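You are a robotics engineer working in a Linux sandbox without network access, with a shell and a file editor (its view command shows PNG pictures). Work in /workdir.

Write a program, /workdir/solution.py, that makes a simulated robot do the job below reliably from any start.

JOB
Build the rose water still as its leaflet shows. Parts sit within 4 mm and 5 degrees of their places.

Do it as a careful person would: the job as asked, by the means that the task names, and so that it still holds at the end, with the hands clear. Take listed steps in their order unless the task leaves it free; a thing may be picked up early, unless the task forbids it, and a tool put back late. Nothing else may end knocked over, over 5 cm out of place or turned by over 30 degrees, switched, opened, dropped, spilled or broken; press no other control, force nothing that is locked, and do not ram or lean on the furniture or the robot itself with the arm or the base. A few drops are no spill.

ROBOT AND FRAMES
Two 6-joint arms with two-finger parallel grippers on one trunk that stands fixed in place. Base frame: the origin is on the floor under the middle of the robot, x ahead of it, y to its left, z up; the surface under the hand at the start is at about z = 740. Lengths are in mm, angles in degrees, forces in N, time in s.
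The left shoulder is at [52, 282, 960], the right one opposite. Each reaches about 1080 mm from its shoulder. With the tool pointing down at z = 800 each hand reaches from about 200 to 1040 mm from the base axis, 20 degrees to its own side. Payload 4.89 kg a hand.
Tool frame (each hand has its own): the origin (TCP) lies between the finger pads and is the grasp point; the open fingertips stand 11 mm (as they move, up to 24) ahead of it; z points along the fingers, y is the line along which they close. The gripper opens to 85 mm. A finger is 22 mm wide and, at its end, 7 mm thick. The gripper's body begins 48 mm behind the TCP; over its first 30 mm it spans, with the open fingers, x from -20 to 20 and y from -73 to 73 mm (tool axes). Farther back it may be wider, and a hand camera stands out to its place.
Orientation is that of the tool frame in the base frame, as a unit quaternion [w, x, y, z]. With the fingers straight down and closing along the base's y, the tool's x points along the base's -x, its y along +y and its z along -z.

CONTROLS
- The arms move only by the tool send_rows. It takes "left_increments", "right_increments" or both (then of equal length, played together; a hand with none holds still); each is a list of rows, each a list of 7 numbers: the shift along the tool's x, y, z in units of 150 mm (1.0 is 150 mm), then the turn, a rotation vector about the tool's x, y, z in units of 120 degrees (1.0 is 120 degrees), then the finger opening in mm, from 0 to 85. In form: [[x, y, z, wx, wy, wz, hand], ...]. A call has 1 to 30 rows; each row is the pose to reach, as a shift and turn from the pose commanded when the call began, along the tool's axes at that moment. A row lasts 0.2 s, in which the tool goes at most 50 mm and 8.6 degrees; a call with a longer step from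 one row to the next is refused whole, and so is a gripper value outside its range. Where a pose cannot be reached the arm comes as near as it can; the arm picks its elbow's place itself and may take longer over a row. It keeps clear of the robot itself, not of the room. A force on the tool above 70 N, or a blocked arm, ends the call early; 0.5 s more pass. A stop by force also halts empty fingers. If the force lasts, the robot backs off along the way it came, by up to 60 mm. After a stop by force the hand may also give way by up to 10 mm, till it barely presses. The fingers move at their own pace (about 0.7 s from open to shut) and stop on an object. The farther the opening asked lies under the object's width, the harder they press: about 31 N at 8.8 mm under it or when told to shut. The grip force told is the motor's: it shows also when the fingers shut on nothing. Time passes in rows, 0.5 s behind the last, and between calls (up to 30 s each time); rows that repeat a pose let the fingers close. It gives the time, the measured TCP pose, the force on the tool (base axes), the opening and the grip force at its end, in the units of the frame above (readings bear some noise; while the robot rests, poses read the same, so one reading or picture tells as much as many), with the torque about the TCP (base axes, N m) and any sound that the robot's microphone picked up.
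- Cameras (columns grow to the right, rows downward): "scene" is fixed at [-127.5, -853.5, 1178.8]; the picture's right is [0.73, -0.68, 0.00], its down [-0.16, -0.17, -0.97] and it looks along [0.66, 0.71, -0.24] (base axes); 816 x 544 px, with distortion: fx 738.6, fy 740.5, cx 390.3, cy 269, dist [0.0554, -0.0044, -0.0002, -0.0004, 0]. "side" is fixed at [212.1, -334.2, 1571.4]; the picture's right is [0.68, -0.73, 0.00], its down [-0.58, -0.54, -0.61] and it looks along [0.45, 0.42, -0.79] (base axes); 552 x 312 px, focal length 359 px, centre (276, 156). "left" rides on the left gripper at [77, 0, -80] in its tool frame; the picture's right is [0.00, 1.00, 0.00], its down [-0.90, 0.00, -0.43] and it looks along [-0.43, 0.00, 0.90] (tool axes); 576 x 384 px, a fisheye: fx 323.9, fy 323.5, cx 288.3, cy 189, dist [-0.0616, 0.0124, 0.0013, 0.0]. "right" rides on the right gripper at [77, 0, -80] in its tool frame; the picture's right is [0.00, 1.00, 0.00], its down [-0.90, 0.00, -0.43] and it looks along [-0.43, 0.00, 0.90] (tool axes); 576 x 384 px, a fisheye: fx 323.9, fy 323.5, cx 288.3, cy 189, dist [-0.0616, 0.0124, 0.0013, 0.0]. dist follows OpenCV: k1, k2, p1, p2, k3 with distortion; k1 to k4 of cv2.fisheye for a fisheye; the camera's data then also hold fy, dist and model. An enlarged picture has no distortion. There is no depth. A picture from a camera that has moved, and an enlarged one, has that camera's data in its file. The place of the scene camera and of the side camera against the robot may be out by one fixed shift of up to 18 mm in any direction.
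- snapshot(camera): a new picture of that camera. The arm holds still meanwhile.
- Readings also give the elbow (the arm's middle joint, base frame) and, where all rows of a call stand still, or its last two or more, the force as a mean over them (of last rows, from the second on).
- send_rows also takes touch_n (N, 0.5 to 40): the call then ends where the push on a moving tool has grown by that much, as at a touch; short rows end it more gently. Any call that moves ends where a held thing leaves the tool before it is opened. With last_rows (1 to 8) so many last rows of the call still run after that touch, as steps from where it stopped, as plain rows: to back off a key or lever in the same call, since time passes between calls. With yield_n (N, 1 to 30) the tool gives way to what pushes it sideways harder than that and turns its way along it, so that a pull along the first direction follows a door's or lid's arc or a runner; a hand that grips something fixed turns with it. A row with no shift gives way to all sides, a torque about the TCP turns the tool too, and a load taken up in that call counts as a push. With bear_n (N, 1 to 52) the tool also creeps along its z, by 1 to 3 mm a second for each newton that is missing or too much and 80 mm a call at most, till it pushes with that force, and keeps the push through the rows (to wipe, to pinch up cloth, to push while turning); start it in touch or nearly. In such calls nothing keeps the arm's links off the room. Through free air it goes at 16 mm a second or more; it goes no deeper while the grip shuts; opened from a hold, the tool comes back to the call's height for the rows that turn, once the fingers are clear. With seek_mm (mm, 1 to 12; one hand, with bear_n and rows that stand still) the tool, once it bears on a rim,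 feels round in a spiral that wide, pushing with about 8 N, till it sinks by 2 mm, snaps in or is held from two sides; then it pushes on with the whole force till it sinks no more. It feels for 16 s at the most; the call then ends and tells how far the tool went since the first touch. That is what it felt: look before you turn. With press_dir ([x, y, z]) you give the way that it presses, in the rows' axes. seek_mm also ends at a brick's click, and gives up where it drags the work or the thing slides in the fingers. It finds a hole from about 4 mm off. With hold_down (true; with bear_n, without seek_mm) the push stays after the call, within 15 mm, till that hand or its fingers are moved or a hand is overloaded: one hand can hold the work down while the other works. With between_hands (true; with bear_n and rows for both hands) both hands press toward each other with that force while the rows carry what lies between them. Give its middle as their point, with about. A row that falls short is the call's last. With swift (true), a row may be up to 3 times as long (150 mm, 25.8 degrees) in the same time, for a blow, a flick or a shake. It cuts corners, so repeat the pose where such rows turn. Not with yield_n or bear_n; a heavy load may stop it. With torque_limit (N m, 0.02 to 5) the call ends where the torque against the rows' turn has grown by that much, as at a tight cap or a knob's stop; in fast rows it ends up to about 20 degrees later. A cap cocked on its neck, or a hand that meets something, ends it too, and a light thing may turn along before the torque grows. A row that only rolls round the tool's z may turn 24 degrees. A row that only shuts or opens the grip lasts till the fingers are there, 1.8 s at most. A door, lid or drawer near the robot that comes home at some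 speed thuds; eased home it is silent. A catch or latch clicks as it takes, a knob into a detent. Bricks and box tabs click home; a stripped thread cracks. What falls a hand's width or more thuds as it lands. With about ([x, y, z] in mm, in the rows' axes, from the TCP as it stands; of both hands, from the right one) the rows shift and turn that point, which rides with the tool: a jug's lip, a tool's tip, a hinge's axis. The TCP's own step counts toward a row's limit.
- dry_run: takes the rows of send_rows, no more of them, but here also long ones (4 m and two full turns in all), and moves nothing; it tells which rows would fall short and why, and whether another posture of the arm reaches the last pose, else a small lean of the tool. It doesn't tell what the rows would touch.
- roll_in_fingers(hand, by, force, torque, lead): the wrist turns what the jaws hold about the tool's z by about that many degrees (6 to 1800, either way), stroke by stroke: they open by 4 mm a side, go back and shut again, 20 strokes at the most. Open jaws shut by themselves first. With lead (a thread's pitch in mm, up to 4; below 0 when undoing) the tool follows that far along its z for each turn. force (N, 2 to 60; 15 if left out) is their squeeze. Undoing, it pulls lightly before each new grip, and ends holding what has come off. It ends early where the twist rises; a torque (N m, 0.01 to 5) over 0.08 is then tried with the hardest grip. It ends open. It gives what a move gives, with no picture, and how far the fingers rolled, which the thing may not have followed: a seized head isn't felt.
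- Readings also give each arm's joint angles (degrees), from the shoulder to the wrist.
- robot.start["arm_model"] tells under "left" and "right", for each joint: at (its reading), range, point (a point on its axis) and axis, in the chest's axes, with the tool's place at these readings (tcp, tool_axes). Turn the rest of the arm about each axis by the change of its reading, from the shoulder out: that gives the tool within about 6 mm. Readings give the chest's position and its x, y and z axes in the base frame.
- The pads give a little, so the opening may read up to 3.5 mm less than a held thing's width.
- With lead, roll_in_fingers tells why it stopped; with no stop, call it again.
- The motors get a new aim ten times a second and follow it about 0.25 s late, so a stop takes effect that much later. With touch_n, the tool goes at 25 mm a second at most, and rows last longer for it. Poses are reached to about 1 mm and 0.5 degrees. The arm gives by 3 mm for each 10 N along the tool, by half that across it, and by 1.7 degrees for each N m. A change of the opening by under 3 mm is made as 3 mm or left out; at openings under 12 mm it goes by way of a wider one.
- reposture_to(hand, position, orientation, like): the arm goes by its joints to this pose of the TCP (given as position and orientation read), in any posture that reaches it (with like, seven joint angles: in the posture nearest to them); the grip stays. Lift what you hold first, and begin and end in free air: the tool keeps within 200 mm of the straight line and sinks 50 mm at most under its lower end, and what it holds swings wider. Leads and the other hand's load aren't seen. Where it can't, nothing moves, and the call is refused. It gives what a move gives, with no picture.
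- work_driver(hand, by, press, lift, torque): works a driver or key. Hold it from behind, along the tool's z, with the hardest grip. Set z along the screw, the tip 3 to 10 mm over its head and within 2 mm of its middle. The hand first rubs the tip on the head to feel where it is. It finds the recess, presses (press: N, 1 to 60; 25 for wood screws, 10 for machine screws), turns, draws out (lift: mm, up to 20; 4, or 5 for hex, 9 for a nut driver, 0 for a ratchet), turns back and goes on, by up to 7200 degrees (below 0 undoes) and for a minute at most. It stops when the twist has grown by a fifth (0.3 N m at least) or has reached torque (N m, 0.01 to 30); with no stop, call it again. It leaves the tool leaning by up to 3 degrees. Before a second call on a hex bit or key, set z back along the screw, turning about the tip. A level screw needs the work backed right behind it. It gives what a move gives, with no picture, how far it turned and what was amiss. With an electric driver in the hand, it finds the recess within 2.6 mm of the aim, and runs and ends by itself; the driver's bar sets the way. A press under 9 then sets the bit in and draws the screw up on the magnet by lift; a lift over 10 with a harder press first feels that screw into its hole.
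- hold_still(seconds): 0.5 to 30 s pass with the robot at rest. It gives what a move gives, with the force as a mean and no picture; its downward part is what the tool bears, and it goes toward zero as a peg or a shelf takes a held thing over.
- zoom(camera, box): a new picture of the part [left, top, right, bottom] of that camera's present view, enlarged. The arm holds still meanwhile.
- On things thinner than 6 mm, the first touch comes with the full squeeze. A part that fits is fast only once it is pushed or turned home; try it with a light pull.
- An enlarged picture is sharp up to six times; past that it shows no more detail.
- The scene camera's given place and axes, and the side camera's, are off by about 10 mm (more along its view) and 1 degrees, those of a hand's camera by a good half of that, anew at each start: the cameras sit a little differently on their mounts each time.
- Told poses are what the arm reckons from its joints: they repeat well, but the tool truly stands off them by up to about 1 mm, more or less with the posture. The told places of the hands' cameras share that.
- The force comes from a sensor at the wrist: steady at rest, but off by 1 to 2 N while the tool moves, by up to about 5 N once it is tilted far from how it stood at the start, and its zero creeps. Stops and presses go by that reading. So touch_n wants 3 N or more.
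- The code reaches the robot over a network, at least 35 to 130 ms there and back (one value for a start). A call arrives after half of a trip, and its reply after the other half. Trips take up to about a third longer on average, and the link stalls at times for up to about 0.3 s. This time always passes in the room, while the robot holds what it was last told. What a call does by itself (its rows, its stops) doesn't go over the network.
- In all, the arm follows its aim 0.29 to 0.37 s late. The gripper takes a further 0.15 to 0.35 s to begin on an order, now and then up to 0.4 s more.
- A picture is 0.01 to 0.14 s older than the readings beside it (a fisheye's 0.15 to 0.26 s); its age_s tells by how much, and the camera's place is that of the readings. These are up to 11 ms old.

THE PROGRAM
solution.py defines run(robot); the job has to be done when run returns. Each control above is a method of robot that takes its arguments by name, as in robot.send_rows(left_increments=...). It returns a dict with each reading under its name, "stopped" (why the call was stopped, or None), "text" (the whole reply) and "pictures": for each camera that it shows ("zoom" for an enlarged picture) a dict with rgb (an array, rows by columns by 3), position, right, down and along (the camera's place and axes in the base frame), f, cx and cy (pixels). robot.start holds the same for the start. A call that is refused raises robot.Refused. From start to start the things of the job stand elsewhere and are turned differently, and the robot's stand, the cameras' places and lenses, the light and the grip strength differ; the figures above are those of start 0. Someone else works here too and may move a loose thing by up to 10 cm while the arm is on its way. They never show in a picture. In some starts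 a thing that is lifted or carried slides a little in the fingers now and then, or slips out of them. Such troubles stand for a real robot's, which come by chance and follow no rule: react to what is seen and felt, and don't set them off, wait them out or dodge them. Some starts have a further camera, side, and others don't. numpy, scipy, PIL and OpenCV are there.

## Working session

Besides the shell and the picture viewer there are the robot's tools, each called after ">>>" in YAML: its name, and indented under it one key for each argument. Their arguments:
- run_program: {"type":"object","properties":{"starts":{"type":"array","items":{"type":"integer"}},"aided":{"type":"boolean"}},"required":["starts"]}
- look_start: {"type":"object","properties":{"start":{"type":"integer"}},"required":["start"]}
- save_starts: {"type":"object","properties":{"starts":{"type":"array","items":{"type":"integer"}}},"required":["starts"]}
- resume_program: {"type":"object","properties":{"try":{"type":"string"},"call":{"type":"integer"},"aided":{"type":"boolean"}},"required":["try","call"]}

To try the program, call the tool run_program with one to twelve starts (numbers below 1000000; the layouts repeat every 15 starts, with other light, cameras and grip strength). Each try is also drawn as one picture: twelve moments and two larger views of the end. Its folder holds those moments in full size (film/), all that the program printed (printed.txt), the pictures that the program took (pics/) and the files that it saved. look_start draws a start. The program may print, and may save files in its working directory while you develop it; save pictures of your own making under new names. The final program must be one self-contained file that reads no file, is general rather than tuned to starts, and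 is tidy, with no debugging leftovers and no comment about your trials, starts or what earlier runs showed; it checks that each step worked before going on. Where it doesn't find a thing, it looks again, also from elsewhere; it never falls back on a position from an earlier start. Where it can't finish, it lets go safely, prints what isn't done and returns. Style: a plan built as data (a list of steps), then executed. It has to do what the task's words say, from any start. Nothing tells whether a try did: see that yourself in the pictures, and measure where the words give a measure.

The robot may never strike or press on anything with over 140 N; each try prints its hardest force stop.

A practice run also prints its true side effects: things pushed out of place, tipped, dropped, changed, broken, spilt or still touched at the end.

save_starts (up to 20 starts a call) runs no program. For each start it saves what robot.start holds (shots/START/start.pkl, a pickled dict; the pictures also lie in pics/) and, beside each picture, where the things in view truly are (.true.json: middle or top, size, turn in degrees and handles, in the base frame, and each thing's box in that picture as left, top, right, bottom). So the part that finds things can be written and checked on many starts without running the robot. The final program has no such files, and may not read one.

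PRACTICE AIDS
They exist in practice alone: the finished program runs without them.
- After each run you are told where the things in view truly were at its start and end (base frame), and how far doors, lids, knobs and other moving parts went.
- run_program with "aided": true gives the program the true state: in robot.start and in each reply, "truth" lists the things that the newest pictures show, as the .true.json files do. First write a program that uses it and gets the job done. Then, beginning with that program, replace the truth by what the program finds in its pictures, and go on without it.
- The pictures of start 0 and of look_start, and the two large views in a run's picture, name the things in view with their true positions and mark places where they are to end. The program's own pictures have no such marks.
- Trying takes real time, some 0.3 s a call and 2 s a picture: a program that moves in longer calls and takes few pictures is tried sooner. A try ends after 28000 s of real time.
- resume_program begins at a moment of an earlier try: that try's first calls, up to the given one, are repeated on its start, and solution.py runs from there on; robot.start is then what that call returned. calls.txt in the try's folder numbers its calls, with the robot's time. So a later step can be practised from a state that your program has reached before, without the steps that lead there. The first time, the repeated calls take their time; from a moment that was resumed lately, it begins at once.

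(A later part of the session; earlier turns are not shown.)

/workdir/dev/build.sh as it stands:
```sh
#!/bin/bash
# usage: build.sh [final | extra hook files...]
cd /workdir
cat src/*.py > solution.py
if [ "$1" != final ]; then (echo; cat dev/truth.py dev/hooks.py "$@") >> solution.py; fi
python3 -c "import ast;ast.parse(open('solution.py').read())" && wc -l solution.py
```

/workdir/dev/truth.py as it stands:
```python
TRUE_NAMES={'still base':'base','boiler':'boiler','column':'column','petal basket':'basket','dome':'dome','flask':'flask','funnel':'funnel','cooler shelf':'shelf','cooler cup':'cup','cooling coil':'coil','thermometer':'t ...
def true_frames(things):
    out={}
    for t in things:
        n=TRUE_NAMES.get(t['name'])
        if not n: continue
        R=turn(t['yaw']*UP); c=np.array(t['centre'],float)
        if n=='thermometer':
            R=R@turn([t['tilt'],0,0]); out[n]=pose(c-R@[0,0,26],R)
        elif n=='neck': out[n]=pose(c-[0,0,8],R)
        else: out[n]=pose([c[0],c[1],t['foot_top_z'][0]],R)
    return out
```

```bash
cd /workdir && cat src/h_plan.py; cat dev/hooks.py | head -120
```

```text
# ---------------------------------------------------------------------------------------------------- planning

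HOVERS = np.array([100.0, 75.0, 50.0])
BEST_ROOM = 25.0
# How much wider than a part the fingers open where there is room, and where there is less.
FINGER_GAPS = 11.0, 8.0, 6.0
# How far above the table the fingers may let go of a part.
DROP = 6.0
# The degrees that a plan should keep from the joints' limits, so that it still works when a part slides a little.
PLAY = 7.0
RELAY_COST = 3.0
# The frames in which the swan neck can be passed from hand to hand.
MEETINGS = np.array([pose((x, 0, TABLE + 280)) @ spin(yaw) @ pose(rotation=turn([roll, 0, 0]))
                     for x in (580, 680) for yaw in (90, -90) for roll in range(0, 360, 15)])

Load = namedtuple("Load", "name frame origin")
Option = namedtuple("Option", "cost arm grip turn")
Handover = namedtuple("Handover", "arm grip frame")
Move = namedtuple("Move", "cost pick handovers stopover")


def downward(x, y, z, yaw=0, lean=0):
    """A tool pose with the fingers down, leaning away from the camera's side."""
    return pose((x, y, z), turn(yaw * UP) @ turn([0, 180 - lean, 0]))


def backed(tool, distance):
    return tool @ pose(np.multiply.outer(distance, -UP))


def aside(arm, tool):
    """The way out of a handover: back along the fingers, then to the arm's own side."""
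    back = backed(tool, HOVERS[-1])
    return [back, shifted(back, (0, 120 * arm.linkage.side, 0))]


class Space:
    """Measures how much room an arm has among the things on the table and in front of the wall behind the leaflet."""

    def __init__(self, scene, without=None):
        self.table, self.placed, self.doubt = scene.table, scene.placed(without), scene.doubt
        self.wall = scene.frames["leaflet"][0, 3] + 95 if "leaflet" in scene.frames else np.inf
        points = [carry(frame, shape.points) for shape, frame in self.placed]
        self.tree = cKDTree(np.vstack(points + [scene.clutter, -UP]))

    def room_of(self, centres, radii):
        """The least gap between a set of balls and what stands about, for each of a stack of such sets."""
        radii = np.broadcast_to(radii, centres.shape[:-1])
        gaps = np.minimum(centres[..., 2] - self.table, self.wall - centres[..., 0]) - radii
        for size in (radii < 10), (radii >= 10):
            low = size & (centres[..., 2] - radii < self.tree.maxes[2] + BEST_ROOM)
            if low.any():
                far = self.tree.query(centres[low], distance_upper_bound=radii[low].max() + BEST_ROOM)[0]
                gaps[low] = np.minimum(gaps[low], far - radii[low])
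        return np.minimum(gaps.min(axis=-1), BEST_ROOM)

    def hand_room(self, tools, opening):
        balls = hand_balls(round(opening))
        return self.room_of(carry(tools, balls[:, :3]), balls[:, 3])

    def arm_room(self, arm, tools):
        elbow, outer, knuckle, centre = np.swapaxes(arm.linkage.solve(tools)[2], 0, 1)
        forearm = [outer + share * (elbow - outer) for share in np.linspace(0, 0.8, 7)]
        wrist = [(outer + knuckle) / 2, knuckle, (knuckle + centre) / 2]
        return self.room_of(np.stack(forearm + wrist, axis=1), LINK_RADIUS)

    def load_room(self, name, frames):
        points = SHAPES[name].points
        return self.room_of(carry(frames, points[::len(points) // 400 + 1]), 0.0)

    def room(self, arm, tools):
        """The room that an arm has at each of some poses, with the hand as it is now and with what it holds."""
        room = np.minimum(self.hand_room(tools, arm.opening), self.arm_room(arm, tools))
        return np.minimum(room, self.load_room(arm.load.name, tools @ arm.load.frame)) if arm.load else room

    def opening(self, tool, width):
        """How wide the fingers may open at a pose round a part of some width."""
        return width + max(FINGER_GAPS, key=lambda gap: min(self.hand_room(tool[None], width + gap)[0], 2))

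    def lift(self, name, frame):
        """How far a part has to rise from a frame to be clear of what it stands in."""
        heights = np.arange(10.0, 130.0, 4.0)
        clear = self.load_room(name, shifted(frame, heights[:, None] * UP)) > 14
        return heights[np.argmax(clear)] if clear.any() else heights[-1]

    def unseen(self, point, tools):
        """From which of the poses the hand's camera cannot see a point."""
        eyes, hidden = carry(tools, [CAMERA])[:, 0], np.zeros(len(tools), bool)
        for shape, frame in self.placed:
            hidden |= shape.hides(carry(inverse(frame), eyes), carry(inverse(frame), [point])[0])
        return hidden

    def strain(self, arm, path, grip):
        """What it costs an arm to make each of some short moves. The path holds a stack of poses for each stage."""
        stages, count = np.shape(path)[:2]
        angles, play, _ = arm.linkage.solve(np.concatenate(path))
        angles, play = angles.reshape(stages, count, -1), play.reshape(stages, count).min(axis=0)
        across, tilt = -arm.linkage.side * path[0][:, 1, 3], angle_between(path[0][:, :3, 2], -UP)
        able = (play > 0.5) & (np.ptp(angles, axis=0).max(axis=1) < 70) & (across < 330) & (tilt < 96)
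        costs = (2 * ramp(play, 22, 0) ** 2 + 8 * ramp(play, PLAY, 0) + 1.5 * ramp(across, -100, 330) ** 2 +
                 (tilt / 45) ** 2 + np.abs(angles[0, :, 5]) / 400 + self.doubt * np.random.random(count))
        if able.any():
            tools, opening = np.concatenate(np.array(path)[:, able]), grip.width + FINGER_GAPS[-1]
            hand, links = (room.reshape(stages, -1).min(axis=0)
                           for room in (self.hand_room(tools, opening), self.arm_room(arm, tools)))
            costs[able] += (3 * ramp(hand, 18, 2) ** 2 + 8 * ramp(hand, 2, -1.5) +
                            3 * ramp(links, BEST_ROOM, 0) + 10 * ramp(links, 2, -8))
            able[able] = (hand > -1.5) & (links > -8)
        return np.where(able, costs, np.inf)

    def options(self, name, frame, holds):
        """For each arm and grip, the best way to hold a part in a frame, among its turns that look the same."""
        rise, found = (self.lift(name, frame) + 5) * UP, []
        for arm, grip in holds:
            tools = frame @ SYMMETRY[name] @ grip.tool
            path = [tools, backed(tools, HOVERS[-1] / 2), backed(tools, HOVERS[-1]), shifted(tools, rise)]
            costs = grip.cost + self.strain(arm, path, grip)
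            if np.isfinite(costs).any():
                costs += self.unseen(carry(tools[0], [15 * UP])[0], path[2])
                costs += 2 * ramp(angle_between(tools[0, :3, :3] @ CAMERA, UP), 65, 110)
            found.append(Option(costs.min(), arm, grip, SYMMETRY[name][np.argmin(costs)]))
        return found

    def meeting_costs(self, arm, grip):
        """What it costs to hold a part with a grip in each of the meetings, with the arm all on its own side."""
        tools, balls = MEETINGS @ grip.tool, np.array([(0, 0, 0, 14), *WRIST_BALLS])
        hand = arm.linkage.side * carry(tools, balls[:, :3])[..., 1] - balls[:, 3]
        links = arm.linkage.side * arm.linkage.solve(tools)[2][..., 1] - LINK_RADIUS
        own, costs = np.hstack([hand, links]).min(axis=1) > 8, np.full(len(tools), np.inf)
        if own.any():
            costs[own] = self.strain(arm, [tools[own], *aside(arm, tools[own])], grip) / 2
        return costs

    def route(self, arm, goal):
        """Closely spaced poses that take the hand to a goal with room to spare, or None."""
        ends, ways = np.array([arm.aim, goal]), [[]]
        inward = unit((arm.linkage.root - ends[:, :3, 3]) * [1, 1, 0])
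        for height in np.arange(ends[:, 2, 3].max(), self.table + 420, 35):
            rise = (height - ends[:, 2, 3])[:, None] * UP
            for pull in (0, 70, 160, 280):
                first, last = shifted(ends, np.minimum(rise, 70))
                over = list(shifted(ends, rise + pull * inward))
                ways += [over, [first, *over, last]]
        for yaw in (0, 90, -90):
            first, last = shifted(ends, 60 * (UP + inward))
            ways.append([first, downward(560, 250 * arm.linkage.side, self.table + 340, yaw), last])
        ways = [np.array([arm.aim, *way, goal]) for way in ways]
        ways.sort(key=lambda stops: np.linalg.norm(np.diff(stops[:, :3, 3], axis=0), axis=1).sum())
        end_room = self.room(arm, ends)
        for wanted, stops, long_way in itertools.product((20, 8), ways, (False, True)):
            tools = np.concatenate([sweep(stops[i], stops[i + 1], long_way=long_way and i == len(stops) // 2 - 1)
                                    for i in range(len(stops) - 1)])
            if arm.linkage.follows(np.concatenate([ends[:1], tools])):
                from_ends = np.linalg.norm(tools[:, None, :3, 3] - ends[:, :3, 3], axis=2)
                needed = np.minimum((end_room - 1 + 0.2 * from_ends).min(axis=1), wanted)
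                if all(np.all(self.room(arm, tools[some]) >= needed[some]) for some in (np.s_[2::5], np.s_[:])):
                    return tools
        return None


def resting_places(scene, name):
    """Frames in which a part can be put down: in the midst of the kit, where there is most room."""
    kit = np.array([frame[:2, 3] for thing, frame in {**scene.frames, **scene.laid_out}.items() if thing != "leaflet"])
    spots = np.stack(np.meshgrid(*np.linspace(kit.min(axis=0), kit.max(axis=0), 30).T), axis=-1).reshape(-1, 2)
    gaps = np.minimum(cKDTree(Space(scene, name).tree.data[:, :2]).query(spots)[0], 140)
    spots = spots[np.argsort(0.1 * np.abs(spots - (600, 0)).sum(axis=1) - gaps)]
    spots = spots[[0, np.argmax(np.linalg.norm(spots - spots[0], axis=1) > 150)]]
    rests = ([] if name in STANDS else [LAID_OUT[name]]) + FALLEN[name][:1]
    return [centred(name, rest, yaw, [*spot, scene.table])
            for rest in rests for spot in spots for yaw in rest.yaws[::3]]


def cheapest(choices):
    return min(choices, key=lambda choice: choice.cost)


def direct_move(picks, places):
    return cheapest(Move(pick.cost + place.cost, pick, [], None) for pick, place in zip(picks, places))


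def move_by_handover(space, picks, places):
    """The best move in which the hands may pass the part to and fro."""
    meeting = np.array([space.meeting_costs(pick.arm, pick.grip) for pick in picks])
    left = np.array([pick.arm.hand == "left" for pick in picks])
    to_go, handovers = np.array([place.cost for place in places]), [[] for _ in picks]
    for givers in left, ~left, left:
        offers = np.where(givers[:, None], np.inf, meeting + to_go[:, None])
        totals = meeting + offers.min(axis=0) + RELAY_COST
        for giver in np.flatnonzero(givers & (totals.min(axis=1) < to_go)):
            where = np.argmin(totals[giver])
            taker = np.argmin(offers[:, where])
            to_go[giver] = totals[giver, where]
            handovers[giver] = [Handover(picks[taker].arm, picks[taker].grip, MEETINGS[where]), *handovers[taker]]
    return cheapest(Move(pick.cost + rest, pick, ways, None) for pick, rest, ways in zip(picks, to_go, handovers))


def move_by_stopover(space, name, frame, picks, places):
    """The best move in which the part is put down in a frame and taken anew."""
    picks, places = ([option for option in options if np.isfinite(option.cost)] for options in (picks, places))
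    puts = space.options(name, shifted(frame, DROP * UP), [(pick.arm, pick.grip) for pick in picks])
    takes = space.options(name, frame, [(place.arm, place.grip) for place in places])
    first, second = direct_move(picks, puts), direct_move(takes, places)
    return Move(first.cost + second.cost + RELAY_COST, first.pick, [], frame)


def varied(grip, amount):
    """A grip that leans and sits a little differently, at random."""
    pads = pose((fingertip(grip.width) - PAD_DEPTH) * UP)
    lean, depth = amount * np.random.uniform([-8, -3], [8, 0])
    return grip._replace(tool=grip.tool @ nudge([0, 0, depth, 0, lean, 0], pads))


def plan_move(scene, arms, name, goal, variation):
    """The best way to take a part to its goal: directly, from hand to hand, or by way of a stopover on the table."""
    space, holds = Space(scene, name), [(arm, varied(grip, variation)) for arm in arms for grip in GRIPS[name]]
    picks, places = space.options(name, scene.frames[name], holds), space.options(name, goal, holds)
    direct = direct_move(picks, places)
    if direct.cost <= cheapest(picks).cost + cheapest(places).cost + RELAY_COST + 1:
        return direct
    if name == "neck":
        return move_by_handover(space, picks, places)
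    return cheapest([direct, *(move_by_stopover(space, name, frame, picks, places)
                               for frame in resting_places(scene, name))])


# ======================================================================== development hooks (not in the final file)
import pickle as _pk, time as _tm, traceback as _tb, os as _os, sys as _sys, resource as _rs
_S = dict(job=None, truth={}, n=0, t0=_tm.time(), time=0.0, press=None)
np.set_printoptions(suppress=True, precision=1, linewidth=200)
_LOG = open('log.txt', 'w'); _PKL = open('log.pkl', 'wb')
def _dump(r): _pk.dump(r, _PKL); _PKL.flush()
def _say(*a): print('[%4.0f]' % _S['time'], *a, flush=True, file=_LOG)
def print(*a, _print=print, **k):
    if 'file' not in k: _print('[%4.0f] >>>' % _S['time'], *a, file=_LOG, flush=True)
    _print(*a, **k)
class _Robot:
    def __init__(s, r): s.r = r; s.start = r.start; s.Refused = r.Refused; s.take(r.start); s.calls = 0
    def take(s, d):
        _S['time'] = d.get('time', _S['time'])
        if d.get('truth'): _S['raw'] = {**_S.get('raw', {}), **{t['name']: t for t in d['truth']}}
    def __getattr__(s, k):
        f = getattr(s.r, k)
        def g(**kw):
            d = f(**kw); s.take(d); s.calls += 1
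            if d.get('stopped') and ('touch_n' not in kw or 'left the' in d['stopped']): _say('   STOPPED', k, d['stopped'][:90], 'call', s.calls)
            if d.get('sound') or d.get('sounds'): _say('   SOUND', d.get('sound') or d.get('sounds'))
            return d
        return g
def _true(name): return _S.get('raw', {}).get({v: k for k, v in TRUE_NAMES.items()}.get(name))
def _err(name, frame):
    t = _true(name)
    return 'err %s' % (carry(frame, [SHAPES[name].middle])[0] - t['centre']) if t else ''
def _tilt(f): return angle_between(f[:3, 2], UP)
def _name(shape): return next((k for k, v in SHAPES.items() if v is shape), '?')
def _rgb(view): return cv2.imdecode(view._rec['pic']['jpg'], 1)
def _draw(view, things, others):
    im = _rgb(view)
    for shape, frame in things:
        P, T = view.outline(shape, frame, [p for p in list(things) + list(others) if p[0] is not shape])
        for u in view.project(P): cv2.circle(im, tuple(np.round(u * 16).astype(int)), 14, (0, 255, 0), -1, cv2.LINE_AA, 4)
    return im
def _recs(views): return [dict(v._rec, mount=v.arm.mount) for v in views]
def best_fit(shape, frame, views, others, spreads, pivot=None, riders=(), _orig=best_fit):
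    fits = []
    global fit
    f0 = fit
    def spy(*a, **k): fits.append(f0(*a, **k)); return fits[-1]
    fit = spy
    try: found = _orig(shape, frame, views, others, spreads, pivot, riders)
    finally: fit = f0
    name = _name(shape); _S['n'] += 1; mid = [shape.middle]; who = _sys._getframe(1).f_code.co_name
    if who == 'sight': who = _sys._getframe(2).f_code.co_name
    ch = found.frame @ inverse(frame)
    _say('   fit%03d %-11s %-6s sup %s n%d d%s a%.1f %s tilt %.0f' % (_S['n'], who, name[:6], '/'.join('%.2f%s' % (f.support, '*' * (f is found)) for f in fits), found.count,
         (carry(found.frame, mid) - carry(frame, mid))[0], np.linalg.norm(turn_vector(ch[:3, :3])), _err(name, found.frame), _tilt(found.frame)))
    cv2.imwrite('fit%03d_%s.jpg' % (_S['n'], name), np.hstack([_draw(v, [(shape, found.frame)] + [(s, ch @ f) for s, f in riders], others) for v in views])[..., ::-1])
    if who == 'inspect' and _S.get('dumped') is views: return found
    _S['dumped'] = views
    _dump(dict(n=_S['n'], who=who, name=name, frame=frame, views=_recs(views), others=[(_name(s), f) for s, f in others], spreads=spreads, pivot=pivot,
               riders=[(_name(s), f) for s, f in riders], found=tuple(found), truth=_true(name)))
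    return found
def _vinit(self, picture, arm, load=None, _orig=View.__init__):
    _orig(self, picture, arm, load)
    pic = {k: v for k, v in picture.items() if k != 'rgb'}; pic['jpg'] = cv2.imencode('.png', np.asarray(picture['rgb']))[1]
    self._rec = dict(pic=pic, tool=arm.tool, width=arm.width, hand=arm.hand, load=tuple(load) if load else None)
View.__init__ = _vinit
def _wrap(cls, name, before=None, after=None):
    f = getattr(cls, name)
    def g(self, *a, **k):
        if before: before(self, *a, **k)
        r = f(self, *a, **k)
        if after: after(self, r, *a, **k)
        return r
    setattr(cls, name, g)
def _finds(s, finds, ev, names):
    if len(names) == 1 and names[0] != 'leaflet' and s.frames:
        _S['n'] += 1; _dump(dict(n=_S['n'], who='finds', name=names[0], views=_recs(ev.views), scene=copy.deepcopy(s.__dict__), area=(ev.spots[0, 0], ev.spots[-1, -1] + 1), truth=_true(names[0])))
        _say('   finds%03d' % _S['n'], names[0], len(ev.views), 'views', ' '.join('%.2f@%d,%d/%d' % (f.quality, *carry(f.frame, [SHAPES[f.name].middle])[0, :2], _tilt(f.frame)) for f in finds[:5]), 'truth', *[(_true(names[0]) or {}).get(k) for k in ('centre', 'tilt')])
_wrap(Scene, 'finds', None, _finds)
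_wrap(Scene, 'map_clutter', None, lambda s, r, views: _dump(dict(who='survey', views=_recs(views), scene=copy.deepcopy(s.__dict__), truth=_S.get('raw'))))
def _take(j, n, o): _say('PICK', n, o.arm.hand, 'cost %.1f' % o.cost, 'tilt %.0f' % angle_between((j.scene.frames[n] @ o.turn @ o.grip.tool)[:3, 2], -UP), 'call', j.robot.calls, 'real %.0f' % (_tm.time() - _S['t0']))
_wrap(Builder, 'pick', _take, lambda j, r, n, o: _say('   held width %.1f force' % o.arm.width, o.arm.force))
_wrap(Builder, 'hand_over', lambda j, g, h: _say('HANDOVER call', j.robot.calls), lambda j, r, g, h: _say('   handed width %.1f' % h.arm.width, h.arm.force))
_wrap(Builder, 'put_down', lambda j, a, f: _say('PUT DOWN call', j.robot.calls))
_wrap(Builder, 'lower', None, lambda j, r, arm, *a: _say('   lower: %.1f above, force' % r, arm.force, 'call', j.robot.calls))
_wrap(Builder, 'push_home', None, lambda j, r, arm, n, short: _say('   PUSHED', n, '%.1f -> %.1f' % (short, r)))
def _play(a, r, tools, rest, **k):
    _S['played'] = a.reading['text']
    if _S['press'] is not None: _S['press'].append('%.1f:%.0f(%.0f)' % (a.tool[2, 3] - _S['floor'], a.force[2], np.hypot(*a.force[:2])))
_wrap(Arm, 'play', None, _play)
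_wrap(Arm, 'press', lambda a, h, f: _S.update(press=[], floor=h), lambda a, r, *x: (_say('   press', *_S['press'][::2]), _S.update(press=None)))
_wrap(Arm, 'seek', lambda a, *x: _S.update(before=a.tool), lambda a, r, *x: _say('   SEEK', (a.tool - _S['before'])[:3, 3], a.force, _S['played'][:260].replace('\n', ' ')))
def _send(a, r, tools):
    if not r and not a.reading['stopped']:
        e = inverse(tools[-1]) @ a.tool
        _say('   SHORT', a.hand, 'rows', len(tools), e[:3, 3], turn_vector(e[:3, :3]), 'at', a.tool[:3, 3], 'joints', a.reading[a.hand + '_joint angles'], 'model', a.linkage.solve(tools[-1:])[0][0], 'call', a.robot.calls, '|', _S['played'][-300:].replace('\n', ' '))
_wrap(Arm, 'send', None, _send)
_wrap(Watcher, 'locate', lambda j, n, *a, **k: _say('LOCATE', n, 'call', j.robot.calls), lambda j, r, n, *a, **k: _say('   LOCATED', n, _err(n, j.scene.frames[n]), 'tilt %.0f' % _tilt(j.scene.frames[n]), 'z %.0f' % (carry(j.scene.frames[n], SHAPES[n].points)[:, 2].min() - j.scene.table), 'true tilt', (_true(n) or {}).get('tilt')))
_wrap(Watcher, 'survey', None, lambda j, r: _say('surveyed: table %.1f missing' % j.scene.table, [n for n in LAID_OUT if n not in j.scene.frames], 'clutter', len(j.scene.clutter), _os.getcwd()))
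@contextlib.contextmanager
def reported(title):
    try: yield
    except Exception as trouble:
        print(f"{title}: {trouble}.")
        if not isinstance(trouble, Setback): print('Trace', _tb.format_exc()[-600:])
def run(robot, _orig=run):
    try: _orig(_Robot(robot))
    except Exception: print(_tb.format_exc()[-700:])
    _say('end real %.0f cpu %.0f mem %.0f' % (_tm.time() - _S['t0'], _tm.process_time(), _rs.getrusage(_rs.RUSAGE_SELF).ru_maxrss / 1024))
```

```bash
cd /workdir && cat > dev/h_cfg.py <<'EOF'
MISS_STARTS = []
DROP_SHARE = {None: 0.13, "boiler": 0.35, "flask": 0.35, "column": 0.35}
DROP_SPAN = 0.05, 0.8
DROP_TILT = 0.5
EOF
dev/build.sh dev/h_cfg.py dev/h_drop.py; df -h /workdir | tail -1; du -sh runs
```

```text
2127 solution.py
/dev/vda        252G   11G   71G  14% /
9.1G	runs
```

>>> run_program:
  starts: [113,114,115,116,117,118,119,120,121,122]
  aided: true

```text
start 113: the program ran to its end; ended at 940 s after 422 calls; force stops 0; side effects: none; picture: runs/019_start113/film.png
truly, at the start (base frame, mm): still base middle [721.0, 66.0, 798.0], turned 165.0 degrees; boiler middle [708.0, 351.0, 772.0], turned -89.0 degrees; column middle [502.0, 137.0, 764.0], turned -97.0 degrees; petal basket middle [693.0, 489.0, 765.0], turned -149.0 degrees; dome middle [545.0, 443.0, 769.0], turned -164.0 degrees; flask middle [555.0, -108.0, 767.0], turned 44.0 degrees; funnel middle [869.0, -138.0, 755.0], turned -57.0 degrees; cooler shelf middle [613.0, -240.0, 756.0], turned -93.0 degrees; cooler cup middle [935.0, -280.0, 768.0], turned 166.0 degrees; cooling coil middle [755.0, -83.0, 804.0], turned -103.0 degrees; thermometer middle [737.0, -309.0, 750.0], turned 61.0 degrees; swan neck middle [890.0, 302.0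, 798.0], turned -97.0 degrees; shelf rest middle [613.0, -240.0, 746.0], turned -93.0 degrees; coil block middle [748.0, -111.0, 761.0], turned -103.0 degrees
truly, at the end (base frame, mm): still base middle [721.0, 66.0, 798.0], turned 165.0 degrees; boiler middle [781.0, 50.0, 800.0], turned -102.0 degrees; column middle [781.0, 50.0, 849.0], turned -97.0 degrees; petal basket middle [781.0, 51.0, 861.0], turned -179.0 degrees; dome middle [782.0, 50.0, 894.0], turned 166.0 degrees; flask middle [656.0, 84.0, 781.0], turned 75.0 degrees; funnel middle [656.0, 85.0, 812.0], turned -27.0 degrees; cooler shelf middle [656.0, 84.0, 844.0], turned -15.0 degrees; cooler cup middle [655.0, 83.0, 869.0], turned -164.0 degrees; cooling coil middle [656.0, 84.0, 873.0], turned -88.0 degrees; thermometer middle [781.0, 49.0, 950.0], turned 120.0 degrees; swan neck middle [719.0, 67.0, 931.0], turned 165.0 degrees; tray middle [620.0, -685.0, 754.0], turned -90.0 degrees; end cap middle [640.0, 715.0, 747.0], turned -90.0 degrees; bush middle [640.0, 770.0, 744.0], turned -90.0 degrees; drive gear middle [715.0, 645.0, 774.0], turned -90.0 degrees
Setback: the boiler slipped out of the fingers.
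Setback: the neck slipped out of the fingers.
The still is built.

start 114: the program ran to its end; ended at 1612 s after 710 calls; force stops 0; side effects: none; picture: runs/019_start114/film.png
truly, at the start (base frame, mm): still base middle [704.0, 199.0, 798.0], turned -179.0 degrees; boiler middle [662.0, 378.0, 772.0], turned 3.0 degrees; column middle [1017.0, 389.0, 764.0], turned 115.0 degrees; petal basket middle [626.0, 547.0, 765.0], turned -100.0 degrees; dome middle [760.0, 341.0, 769.0], turned -99.0 degrees; flask middle [844.0, 39.0, 767.0], turned -162.0 degrees; funnel middle [739.0, 49.0, 755.0], turned 165.0 degrees; cooler shelf middle [794.0, -242.0, 756.0], turned -98.0 degrees; cooler cup middle [617.0, -14.0, 768.0], turned -4.0 degrees; cooling coil middle [809.0, -58.0, 804.0], turned -82.0 degrees; thermometer middle [572.0, -162.0, 750.0], turned -125.0 degrees; swan neck middle [865.0, 420.0, 798.0], turned -90.0 degrees; drive gear middle [715.0, 695.0, 774.0], turned -90.0 degrees; coil block middle [813.0, -85.0, 761.0], turned -82.0 degrees; end cap middle [640.0, 765.0, 747.0], turned -90.0 degrees; shelf rest middle [794.0, -242.0, 746.0], turned -98.0 degrees
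truly, at the end (base frame, mm): still base middle [704.0, 198.0, 798.0], turned -179.0 degrees; boiler middle [767.0, 199.0, 800.0], turned 81.0 degrees; column middle [767.0, 199.0, 849.0], turned 45.0 degrees; petal basket middle [571.0, 531.0, 765.0], turned -70.0 degrees; dome middle [811.0, 350.0, 769.0], turned -102.0 degrees; flask middle [637.0, 197.0, 781.0], turned 156.0 degrees; funnel middle [637.0, 198.0, 812.0], turned 135.0 degrees; cooler shelf middle [794.0, -242.0, 756.0], turned -98.0 degrees; cooler cup middle [617.0, -14.0, 768.0], turned -4.0 degrees; cooling coil middle [809.0, -58.0, 804.0], turned -82.0 degrees; thermometer middle [572.0, -162.0, 750.0], turned -125.0 degrees; swan neck middle [865.0, 420.0, 798.0], turned -90.0 degrees; tray middle [620.0, -635.0, 754.0], turned -90.0 degrees; end cap middle [640.0, 765.0, 747.0], turned -90.0 degrees; drive gear middle [715.0, 695.0, 774.0], turned -90.0 degrees; bush middle [640.0, 820.0, 744.0], turned -90.0 degrees
Setback: the boiler slipped out of the fingers.
Setback: the flask slipped out of the fingers.
Setback: the boiler is not in its place.
Setback: the column did not meet its seat as it should.
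Setback: the column did not meet its seat as it should.
Setback: the column did not meet its seat as it should.
Setback: the still was not where it had been seen.
Setback: the basket slipped out of the fingers.
Setback: the fingers did not close on the basket as they should.
Setback: the fingers did not close on the basket as they should.
Setback: the fingers did not close on the basket as they should.
Setback: the fingers did not close on the basket as they should.
Setback: the fingers did not close on the basket as they should.
Setback: the fingers did not close on the basket as they should.
Setback: the basket has moved.
Setback: the fingers did not close on the basket as they should.
Setback: the fingers did not close on the basket as they should.
Setback: the fingers did not close on the basket as they should.
Setback: the fingers did not close on the basket as they should.
Cannot go on: the basket could not be fitted.
Not fitted: basket, dome, shelf, cup, coil, neck, thermometer.

start 115: the program ran to its end; ended at 1984 s after 839 calls; force stops 0; side effects: none; picture: runs/019_start115/film.png
truly, at the start (base frame, mm): still base middle [770.0, -30.0, 798.0], turned -177.0 degrees; boiler middle [787.0, 135.0, 772.0], turned 90.0 degrees; column middle [605.0, 257.0, 764.0], turned 31.0 degrees; petal basket middle [716.0, 244.0, 765.0], turned -80.0 degrees; dome middle [782.0, 393.0, 769.0], turned 74.0 degrees; flask middle [1000.0, 142.0, 767.0], turned 57.0 degrees; funnel middle [960.0, -407.0, 755.0], turned 144.0 degrees; cooler shelf middle [661.0, -288.0, 756.0], turned -117.0 degrees; cooler cup middle [772.0, -169.0, 768.0], turned 165.0 degrees; cooling coil middle [1037.0, -198.0, 804.0], turned -107.0 degrees;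 thermometer middle [916.0, -303.0, 750.0], turned -15.0 degrees; swan neck middle [935.0, 321.0, 798.0], turned -82.0 degrees; shelf rest middle [661.0, -288.0, 746.0], turned -117.0 degrees
truly, at the end (base frame, mm): still base middle [770.0, -30.0, 798.0], turned -177.0 degrees; boiler middle [832.0, -28.0, 800.0], turned 90.0 degrees; column middle [833.0, -28.0, 849.0], turned -139.0 degrees; petal basket middle [833.0, -28.0, 861.0], turned -94.0 degrees; dome middle [833.0, -28.0, 894.0], turned 53.0 degrees; flask middle [703.0, -34.0, 781.0], turned 81.0 degrees; funnel middle [703.0, -35.0, 812.0], turned 128.0 degrees; cooler shelf middle [703.0, -34.0, 844.0], turned 3.0 degrees; cooler cup middle [703.0, -34.0, 869.0], turned 175.0 degrees; cooling coil middle [704.0, -33.0, 873.0], turned 14.0 degrees; thermometer middle [833.0, -28.0, 950.0], turned 100.0 degrees; swan neck middle [768.0, -31.0, 931.0], turned -178.0 degrees
Setback: the flask slipped out of the fingers.
Setback: the column slipped out of the fingers.
Setback: the funnel slipped out of the fingers.
Setback: the funnel sits askew in the fingers.
Setback: the funnel sits askew in the fingers.
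Setback: the basket is not where it was seen.
Setback: the dome slipped out of the fingers.
Setback: the shelf slipped out of the fingers.
Setback: the cup slipped out of the fingers.
The still is built.

start 116: the program ran to its end; ended at 695 s after 306 calls; force stops 0; side effects: none; picture: runs/019_start116/film.png
truly, at the start (base frame, mm): still base middle [849.0, 92.0, 798.0], turned -89.0 degrees; boiler middle [695.0, 73.0, 772.0], turned 75.0 degrees; column middle [734.0, 328.0, 764.0], turned -70.0 degrees; petal basket middle [652.0, 272.0, 765.0], turned 83.0 degrees; dome middle [810.0, 448.0, 769.0], turned 172.0 degrees; flask middle [756.0, -123.0, 767.0], turned -108.0 degrees; funnel middle [689.0, -198.0, 755.0], turned -178.0 degrees; cooler shelf middle [791.0, -258.0, 756.0], turned -95.0 degrees; cooler cup middle [638.0, -45.0, 768.0], turned -68.0 degrees; cooling coil middle [917.0, -92.0, 804.0], turned -88.0 degrees; thermometer middle [946.0, -232.0, 750.0], turned -106.0 degrees; swan neck middle [907.0, 355.0, 798.0], turned -95.0 degrees; shelf rest middle [791.0, -258.0, 746.0], turned -95.0 degrees; coil block middle [918.0, -120.0, 761.0], turned -88.0 degrees
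truly, at the end (base frame, mm): still base middle [849.0, 92.0, 798.0], turned -89.0 degrees; boiler middle [849.0, 154.0, 800.0], turned 76.0 degrees; column middle [849.0, 154.0, 849.0], turned -85.0 degrees; petal basket middle [849.0, 154.0, 861.0], turned 68.0 degrees; dome middle [850.0, 154.0, 894.0], turned 142.0 degrees; flask middle [851.0, 23.0, 781.0], turned -93.0 degrees; funnel middle [851.0, 23.0, 812.0], turned -177.0 degrees; cooler shelf middle [851.0, 24.0, 844.0], turned -89.0 degrees; cooler cup middle [850.0, 23.0, 869.0], turned -68.0 degrees; cooling coil middle [851.0, 23.0, 873.0], turned -73.0 degrees; thermometer middle [849.0, 154.0, 950.0], turned 134.0 degrees; swan neck middle [851.0, 89.0, 931.0], turned -89.0 degrees; tray middle [720.0, -685.0, 754.0], turned -90.0 degrees
Setback: the boiler slipped out of the fingers.
The still is built.

start 117: the program ran to its end; ended at 918 s after 409 calls; force stops 0; side effects: none; picture: runs/019_start117/film.png
truly, at the start (base frame, mm): still base middle [849.0, 89.0, 798.0], turned -83.0 degrees; boiler middle [783.0, 372.0, 772.0], turned 14.0 degrees; column middle [678.0, 177.0, 764.0], turned -70.0 degrees; petal basket middle [544.0, 221.0, 765.0], turned 105.0 degrees; dome middle [686.0, 519.0, 769.0], turned 18.0 degrees; flask middle [572.0, -88.0, 767.0], turned -53.0 degrees; funnel middle [657.0, -32.0, 755.0], turned -57.0 degrees; cooler shelf middle [654.0, -225.0, 756.0], turned -93.0 degrees; cooler cup middle [962.0, -268.0, 768.0], turned -35.0 degrees; cooling coil middle [851.0, -114.0, 804.0], turned -81.0 degrees; thermometer middle [808.0, -280.0, 750.0], turned 118.0 degrees; swan neck middle [932.0, 401.0, 798.0], turned -92.0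 degrees; shelf rest middle [654.0, -225.0, 746.0], turned -93.0 degrees; coil block middle [855.0, -142.0, 761.0], turned -81.0 degrees
truly, at the end (base frame, mm): still base middle [849.0, 89.0, 798.0], turned -83.0 degrees; boiler middle [842.0, 150.0, 800.0], turned -1.0 degrees; column middle [843.0, 151.0, 849.0], turned -70.0 degrees; petal basket middle [843.0, 151.0, 861.0], turned 94.0 degrees; dome middle [843.0, 151.0, 894.0], turned -12.0 degrees; flask middle [857.0, 22.0, 781.0], turned -37.0 degrees; funnel middle [858.0, 22.0, 812.0], turned -42.0 degrees; cooler shelf middle [858.0, 22.0, 844.0], turned -83.0 degrees; cooler cup middle [858.0, 22.0, 869.0], turned -20.0 degrees; cooling coil middle [858.0, 22.0, 873.0], turned -81.0 degrees; thermometer middle [843.0, 151.0, 950.0], turned 134.0 degrees; swan neck middle [851.0, 86.0, 931.0], turned -83.0 degrees; tray middle [670.0, -685.0, 754.0], turned -90.0 degrees
Setback: the boiler slipped out of the fingers.
Setback: the column is not where it was seen.
Setback: the basket slipped out of the fingers.
The still is built.

start 118: the program ran to its end; ended at 955 s after 433 calls; force stops 0; side effects: none; picture: runs/019_start118/film.png
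truly, at the start (base frame, mm): still base middle [755.0, 93.0, 798.0], turned -90.0 degrees; boiler middle [588.0, 490.0, 772.0], turned -84.0 degrees; column middle [531.0, 188.0, 764.0], turned -13.0 degrees; petal basket middle [635.0, 324.0, 765.0], turned -64.0 degrees; dome middle [867.0, 217.0, 769.0], turned 179.0 degrees; flask middle [637.0, -59.0, 767.0], turned 75.0 degrees; funnel middle [563.0, -102.0, 755.0], turned -172.0 degrees; cooler shelf middle [590.0, -251.0, 756.0], turned -97.0 degrees; cooler cup middle [740.0, -327.0, 768.0], turned -147.0 degrees; cooling coil middle [830.0, -145.0, 804.0], turned -101.0 degrees; thermometer middle [564.0, -35.0, 750.0], turned -136.0 degrees; swan neck middle [791.0, 394.0, 798.0], turned -61.0 degrees; neck block middle [798.0, 381.0, 765.0], turned -61.0 degrees; shelf rest middle [590.0, -251.0, 746.0], turned -97.0 degrees; coil block middle [825.0, -173.0, 761.0], turned -101.0 degrees; drive gear middle [715.0, 645.0, 774.0], turned -90.0 degrees
truly, at the end (base frame, mm): still base middle [755.0, 93.0, 798.0], turned -90.0 degrees; boiler middle [756.0, 156.0, 800.0], turned -124.0 degrees; column middle [757.0, 156.0, 849.0], turned -13.0 degrees; petal basket middle [756.0, 157.0, 861.0], turned -79.0 degrees; dome middle [757.0, 156.0, 894.0], turned 163.0 degrees; flask middle [756.0, 26.0, 781.0], turned 74.0 degrees; funnel middle [756.0, 25.0, 812.0], turned -157.0 degrees; cooler shelf middle [755.0, 26.0, 844.0], turned -90.0 degrees; cooler cup middle [754.0, 26.0, 869.0], turned -117.0 degrees; cooling coil middle [755.0, 26.0, 873.0], turned -85.0 degrees; thermometer middle [756.0, 156.0, 950.0], turned 135.0 degrees; swan neck middle [755.0, 91.0, 931.0], turned -91.0 degrees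; tray middle [620.0, -685.0, 754.0], turned -90.0 degrees; drive gear middle [715.0, 645.0, 774.0], turned -90.0 degrees; small gear middle [715.0, 725.0, 749.0], turned -90.0 degrees
Setback: the boiler is not where it was seen.
Setback: the boiler slipped out of the fingers.
Setback: the dome slipped out of the fingers.
The still is built.

start 119: the program ran to its end; ended at 1210 s after 512 calls; force stops 0; side effects: none; picture: runs/019_start119/film.png
truly, at the start (base frame, mm): still base middle [878.0, -5.0, 798.0], turned 68.0 degrees; boiler middle [743.0, 215.0, 772.0], turned -112.0 degrees; column middle [614.0, 257.0, 764.0], turned 35.0 degrees; petal basket middle [860.0, 321.0, 765.0], turned 75.0 degrees; dome middle [710.0, 107.0, 769.0], turned 89.0 degrees; flask middle [617.0, -25.0, 767.0], turned 88.0 degrees; funnel middle [797.0, -198.0, 755.0], turned 64.0 degrees; cooler shelf middle [793.0, -341.0, 756.0], turned -86.0 degrees; cooler cup middle [1009.0, -326.0, 768.0], turned 102.0 degrees; cooling coil middle [899.0, -193.0, 804.0], turned -82.0 degrees; thermometer middle [644.0, -177.0, 750.0], turned 26.0 degrees; swan neck middle [979.0, 305.0, 798.0], turned -86.0 degrees; drive gear middle [815.0, 545.0, 774.0], turned -90.0 degrees; shelf rest middle [793.0, -341.0, 746.0], turned -86.0 degrees; end cap middle [740.0, 615.0, 747.0], turned -90.0 degrees; neck block middle [980.0, 290.0, 765.0], turned -86.0 degrees
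truly, at the end (base frame, mm): still base middle [878.0, -5.0, 798.0], turned 68.0 degrees; boiler middle [856.0, -63.0, 800.0], turned 61.0 degrees; column middle [856.0, -63.0, 849.0], turned 5.0 degrees; petal basket middle [856.0, -63.0, 861.0], turned 45.0 degrees; dome middle [857.0, -64.0, 894.0], turned 74.0 degrees; flask middle [903.0, 58.0, 781.0], turned 103.0 degrees; funnel middle [903.0, 59.0, 812.0], turned 79.0 degrees; cooler shelf middle [903.0, 59.0, 844.0], turned 68.0 degrees; cooler cup middle [902.0, 59.0, 869.0], turned 108.0 degrees; cooling coil middle [903.0, 58.0, 873.0], turned -127.0 degrees; thermometer middle [857.0, -64.0, 950.0], turned 109.0 degrees; swan neck middle [880.0, -3.0, 931.0], turned 69.0 degrees
Setback: the boiler slipped out of the fingers.
Setback: the hand met something by the boiler.
Setback: the cup slipped out of the fingers.
Setback: the neck slipped out of the fingers.
Setback: the neck slipped out of the fingers.
The still is built.

start 120: the program ran to its end; ended at 1134 s after 486 calls; force stops 0; side effects: none; picture: runs/019_start120/film.png
truly, at the start (base frame, mm): still base middle [747.0, 101.0, 798.0], turned -78.0 degrees; boiler middle [559.0, 336.0, 772.0], turned -79.0 degrees; column middle [688.0, 404.0, 764.0], turned -94.0 degrees; petal basket middle [564.0, 151.0, 765.0], turned 56.0 degrees; dome middle [677.0, 301.0, 769.0], turned -76.0 degrees; flask middle [903.0, 134.0, 767.0], turned -128.0 degrees; funnel middle [629.0, -248.0, 755.0], turned 135.0 degrees; cooler shelf middle [629.0, -132.0, 756.0], turned -107.0 degrees; cooler cup middle [542.0, -21.0, 768.0], turned -58.0 degrees; cooling coil middle [889.0, -134.0, 804.0], turned -94.0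 degrees; thermometer middle [822.0, -114.0, 750.0], turned -5.0 degrees; swan neck middle [862.0, 370.0, 798.0], turned -105.0 degrees; shelf rest middle [629.0, -132.0, 746.0], turned -107.0 degrees; coil block middle [887.0, -162.0, 761.0], turned -94.0 degrees
truly, at the end (base frame, mm): still base middle [747.0, 101.0, 798.0], turned -78.0 degrees; boiler middle [734.0, 161.0, 800.0], turned -96.0 degrees; column middle [735.0, 161.0, 849.0], turned -125.0 degrees; petal basket middle [735.0, 162.0, 861.0], turned 60.0 degrees; dome middle [735.0, 161.0, 894.0], turned -91.0 degrees; flask middle [762.0, 34.0, 781.0], turned -47.0 degrees; funnel middle [762.0, 34.0, 812.0], turned 165.0 degrees; cooler shelf middle [762.0, 34.0, 844.0], turned -78.0 degrees; cooler cup middle [761.0, 34.0, 869.0], turned -46.0 degrees; cooling coil middle [762.0, 34.0, 873.0], turned -78.0 degrees; thermometer middle [735.0, 161.0, 950.0], turned 124.0 degrees; swan neck middle [749.0, 98.0, 931.0], turned -78.0 degrees; tray middle [620.0, -685.0, 754.0], turned -90.0 degrees; end cap middle [640.0, 715.0, 747.0], turned -90.0 degrees; bush middle [640.0, 770.0, 744.0], turned -90.0 degrees; drive gear middle [715.0, 645.0, 774.0], turned -90.0 degrees
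Setback: the flask slipped out of the fingers.
Setback: the cup is not where it was seen.
Setback: the thermometer slipped out of the fingers.
The still is built.

start 121: the program ran to its end; ended at 1172 s after 528 calls; force stops 0; side effects: none; picture: runs/019_start121/film.png
truly, at the start (base frame, mm): still base middle [619.0, -12.0, 798.0], turned -88.0 degrees; boiler middle [524.0, 226.0, 772.0], turned 16.0 degrees; column middle [388.0, 299.0, 764.0], turned -59.0 degrees; petal basket middle [909.0, 219.0, 765.0], turned 144.0 degrees; dome middle [691.0, 401.0, 769.0], turned 66.0 degrees; flask middle [418.0, 29.0, 767.0], turned -21.0 degrees; funnel middle [493.0, -87.0, 755.0], turned -71.0 degrees; cooler shelf middle [679.0, -386.0, 756.0], turned -121.0 degrees; cooler cup middle [415.0, -151.0, 768.0], turned -44.0 degrees; cooling coil middle [708.0, -227.0, 804.0], turned -57.0 degrees; thermometer middle [549.0, -377.0, 750.0], turned -167.0 degrees; swan neck middle [687.0, 259.0, 798.0], turned -87.0 degrees; coil block middle [723.0, -251.0, 761.0], turned -57.0 degrees; neck block middle [687.0, 244.0, 765.0], turned -87.0 degrees; shelf rest middle [679.0, -386.0, 746.0], turned -121.0 degrees; still leaflet middle [903.0, -111.0, 873.0], turned -94.0 degrees
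truly, at the end (base frame, mm): still base middle [619.0, -12.0, 798.0], turned -88.0 degrees; boiler middle [617.0, 50.0, 800.0], turned 1.0 degrees; column middle [617.0, 50.0, 849.0], turned -80.0 degrees; petal basket middle [617.0, 50.0, 861.0], turned 119.0 degrees; dome middle [617.0, 49.0, 894.0], turned 35.0 degrees; flask middle [621.0, -79.0, 781.0], turned -53.0 degrees; funnel middle [621.0, -79.0, 812.0], turned 33.0 degrees; cooler shelf middle [622.0, -80.0, 844.0], turned -88.0 degrees; cooler cup middle [622.0, -80.0, 869.0], turned -43.0 degrees; cooling coil middle [623.0, -79.0, 873.0], turned -41.0 degrees; thermometer middle [617.0, 50.0, 950.0], turned 135.0 degrees; swan neck middle [620.0, -15.0, 931.0], turned -87.0 degrees; end cap middle [490.0, 615.0, 747.0], turned -90.0 degrees; bush middle [490.0, 670.0, 744.0], turned -90.0 degrees; small gear middle [565.0, 625.0, 749.0], turned -90.0 degrees; small gear middle [565.0, 700.0, 749.0], turned -90.0 degrees
Setback: the column slipped out of the fingers.
Setback: the funnel slipped out of the fingers.
Setback: the basket slipped out of the fingers.
Setback: the neck slipped out of the fingers.
The still is built.

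start 122: the program ran to its end; ended at 821 s after 360 calls; force stops 0; side effects: none; picture: runs/019_start122/film.png
truly, at the start (base frame, mm): still base middle [616.0, -99.0, 798.0], turned 138.0 degrees; boiler middle [693.0, 176.0, 772.0], turned 42.0 degrees; column middle [736.0, 406.0, 764.0], turned -85.0 degrees; petal basket middle [635.0, 304.0, 765.0], turned 63.0 degrees; dome middle [732.0, 310.0, 769.0], turned -177.0 degrees; flask middle [525.0, 94.0, 767.0], turned 46.0 degrees; funnel middle [779.0, -308.0, 755.0], turned 13.0 degrees; cooler shelf middle [662.0, -319.0, 756.0], turned -64.0 degrees; cooler cup middle [908.0, -260.0, 768.0], turned 10.0 degrees; cooling coil middle [799.0, -120.0, 804.0], turned -65.0 degrees; thermometer middle [791.0, -369.0, 750.0], turned -5.0 degrees; swan neck middle [883.0, 285.0, 798.0], turned -100.0 degrees; neck block middle [880.0, 270.0, 765.0], turned -100.0 degrees; shelf rest middle [662.0, -319.0, 746.0], turned -64.0 degrees; coil block middle [811.0, -145.0, 761.0], turned -65.0 degrees
truly, at the end (base frame, mm): still base middle [616.0, -99.0, 798.0], turned 138.0 degrees; boiler middle [663.0, -140.0, 800.0], turned 27.0 degrees; column middle [663.0, -140.0, 849.0], turned -131.0 degrees; petal basket middle [663.0, -139.0, 861.0], turned 33.0 degrees; dome middle [664.0, -140.0, 894.0], turned 153.0 degrees; flask middle [566.0, -52.0, 781.0], turned 47.0 degrees; funnel middle [566.0, -52.0, 812.0], turned 43.0 degrees; cooler shelf middle [566.0, -53.0, 844.0], turned -42.0 degrees; cooler cup middle [566.0, -52.0, 869.0], turned 39.0 degrees; cooling coil middle [567.0, -52.0, 873.0], turned -50.0 degrees; thermometer middle [664.0, -140.0, 950.0],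 turned 90.0 degrees; swan neck middle [616.0, -96.0, 931.0], turned 138.0 degrees; tray middle [620.0, -735.0, 754.0], turned -90.0 degrees; end cap middle [640.0, 665.0, 747.0], turned -90.0 degrees; bush middle [640.0, 720.0, 744.0], turned -90.0 degrees; drive gear middle [715.0, 595.0, 774.0], turned -90.0 degrees
Setback: the cup slipped out of the fingers.
The still is built.
```

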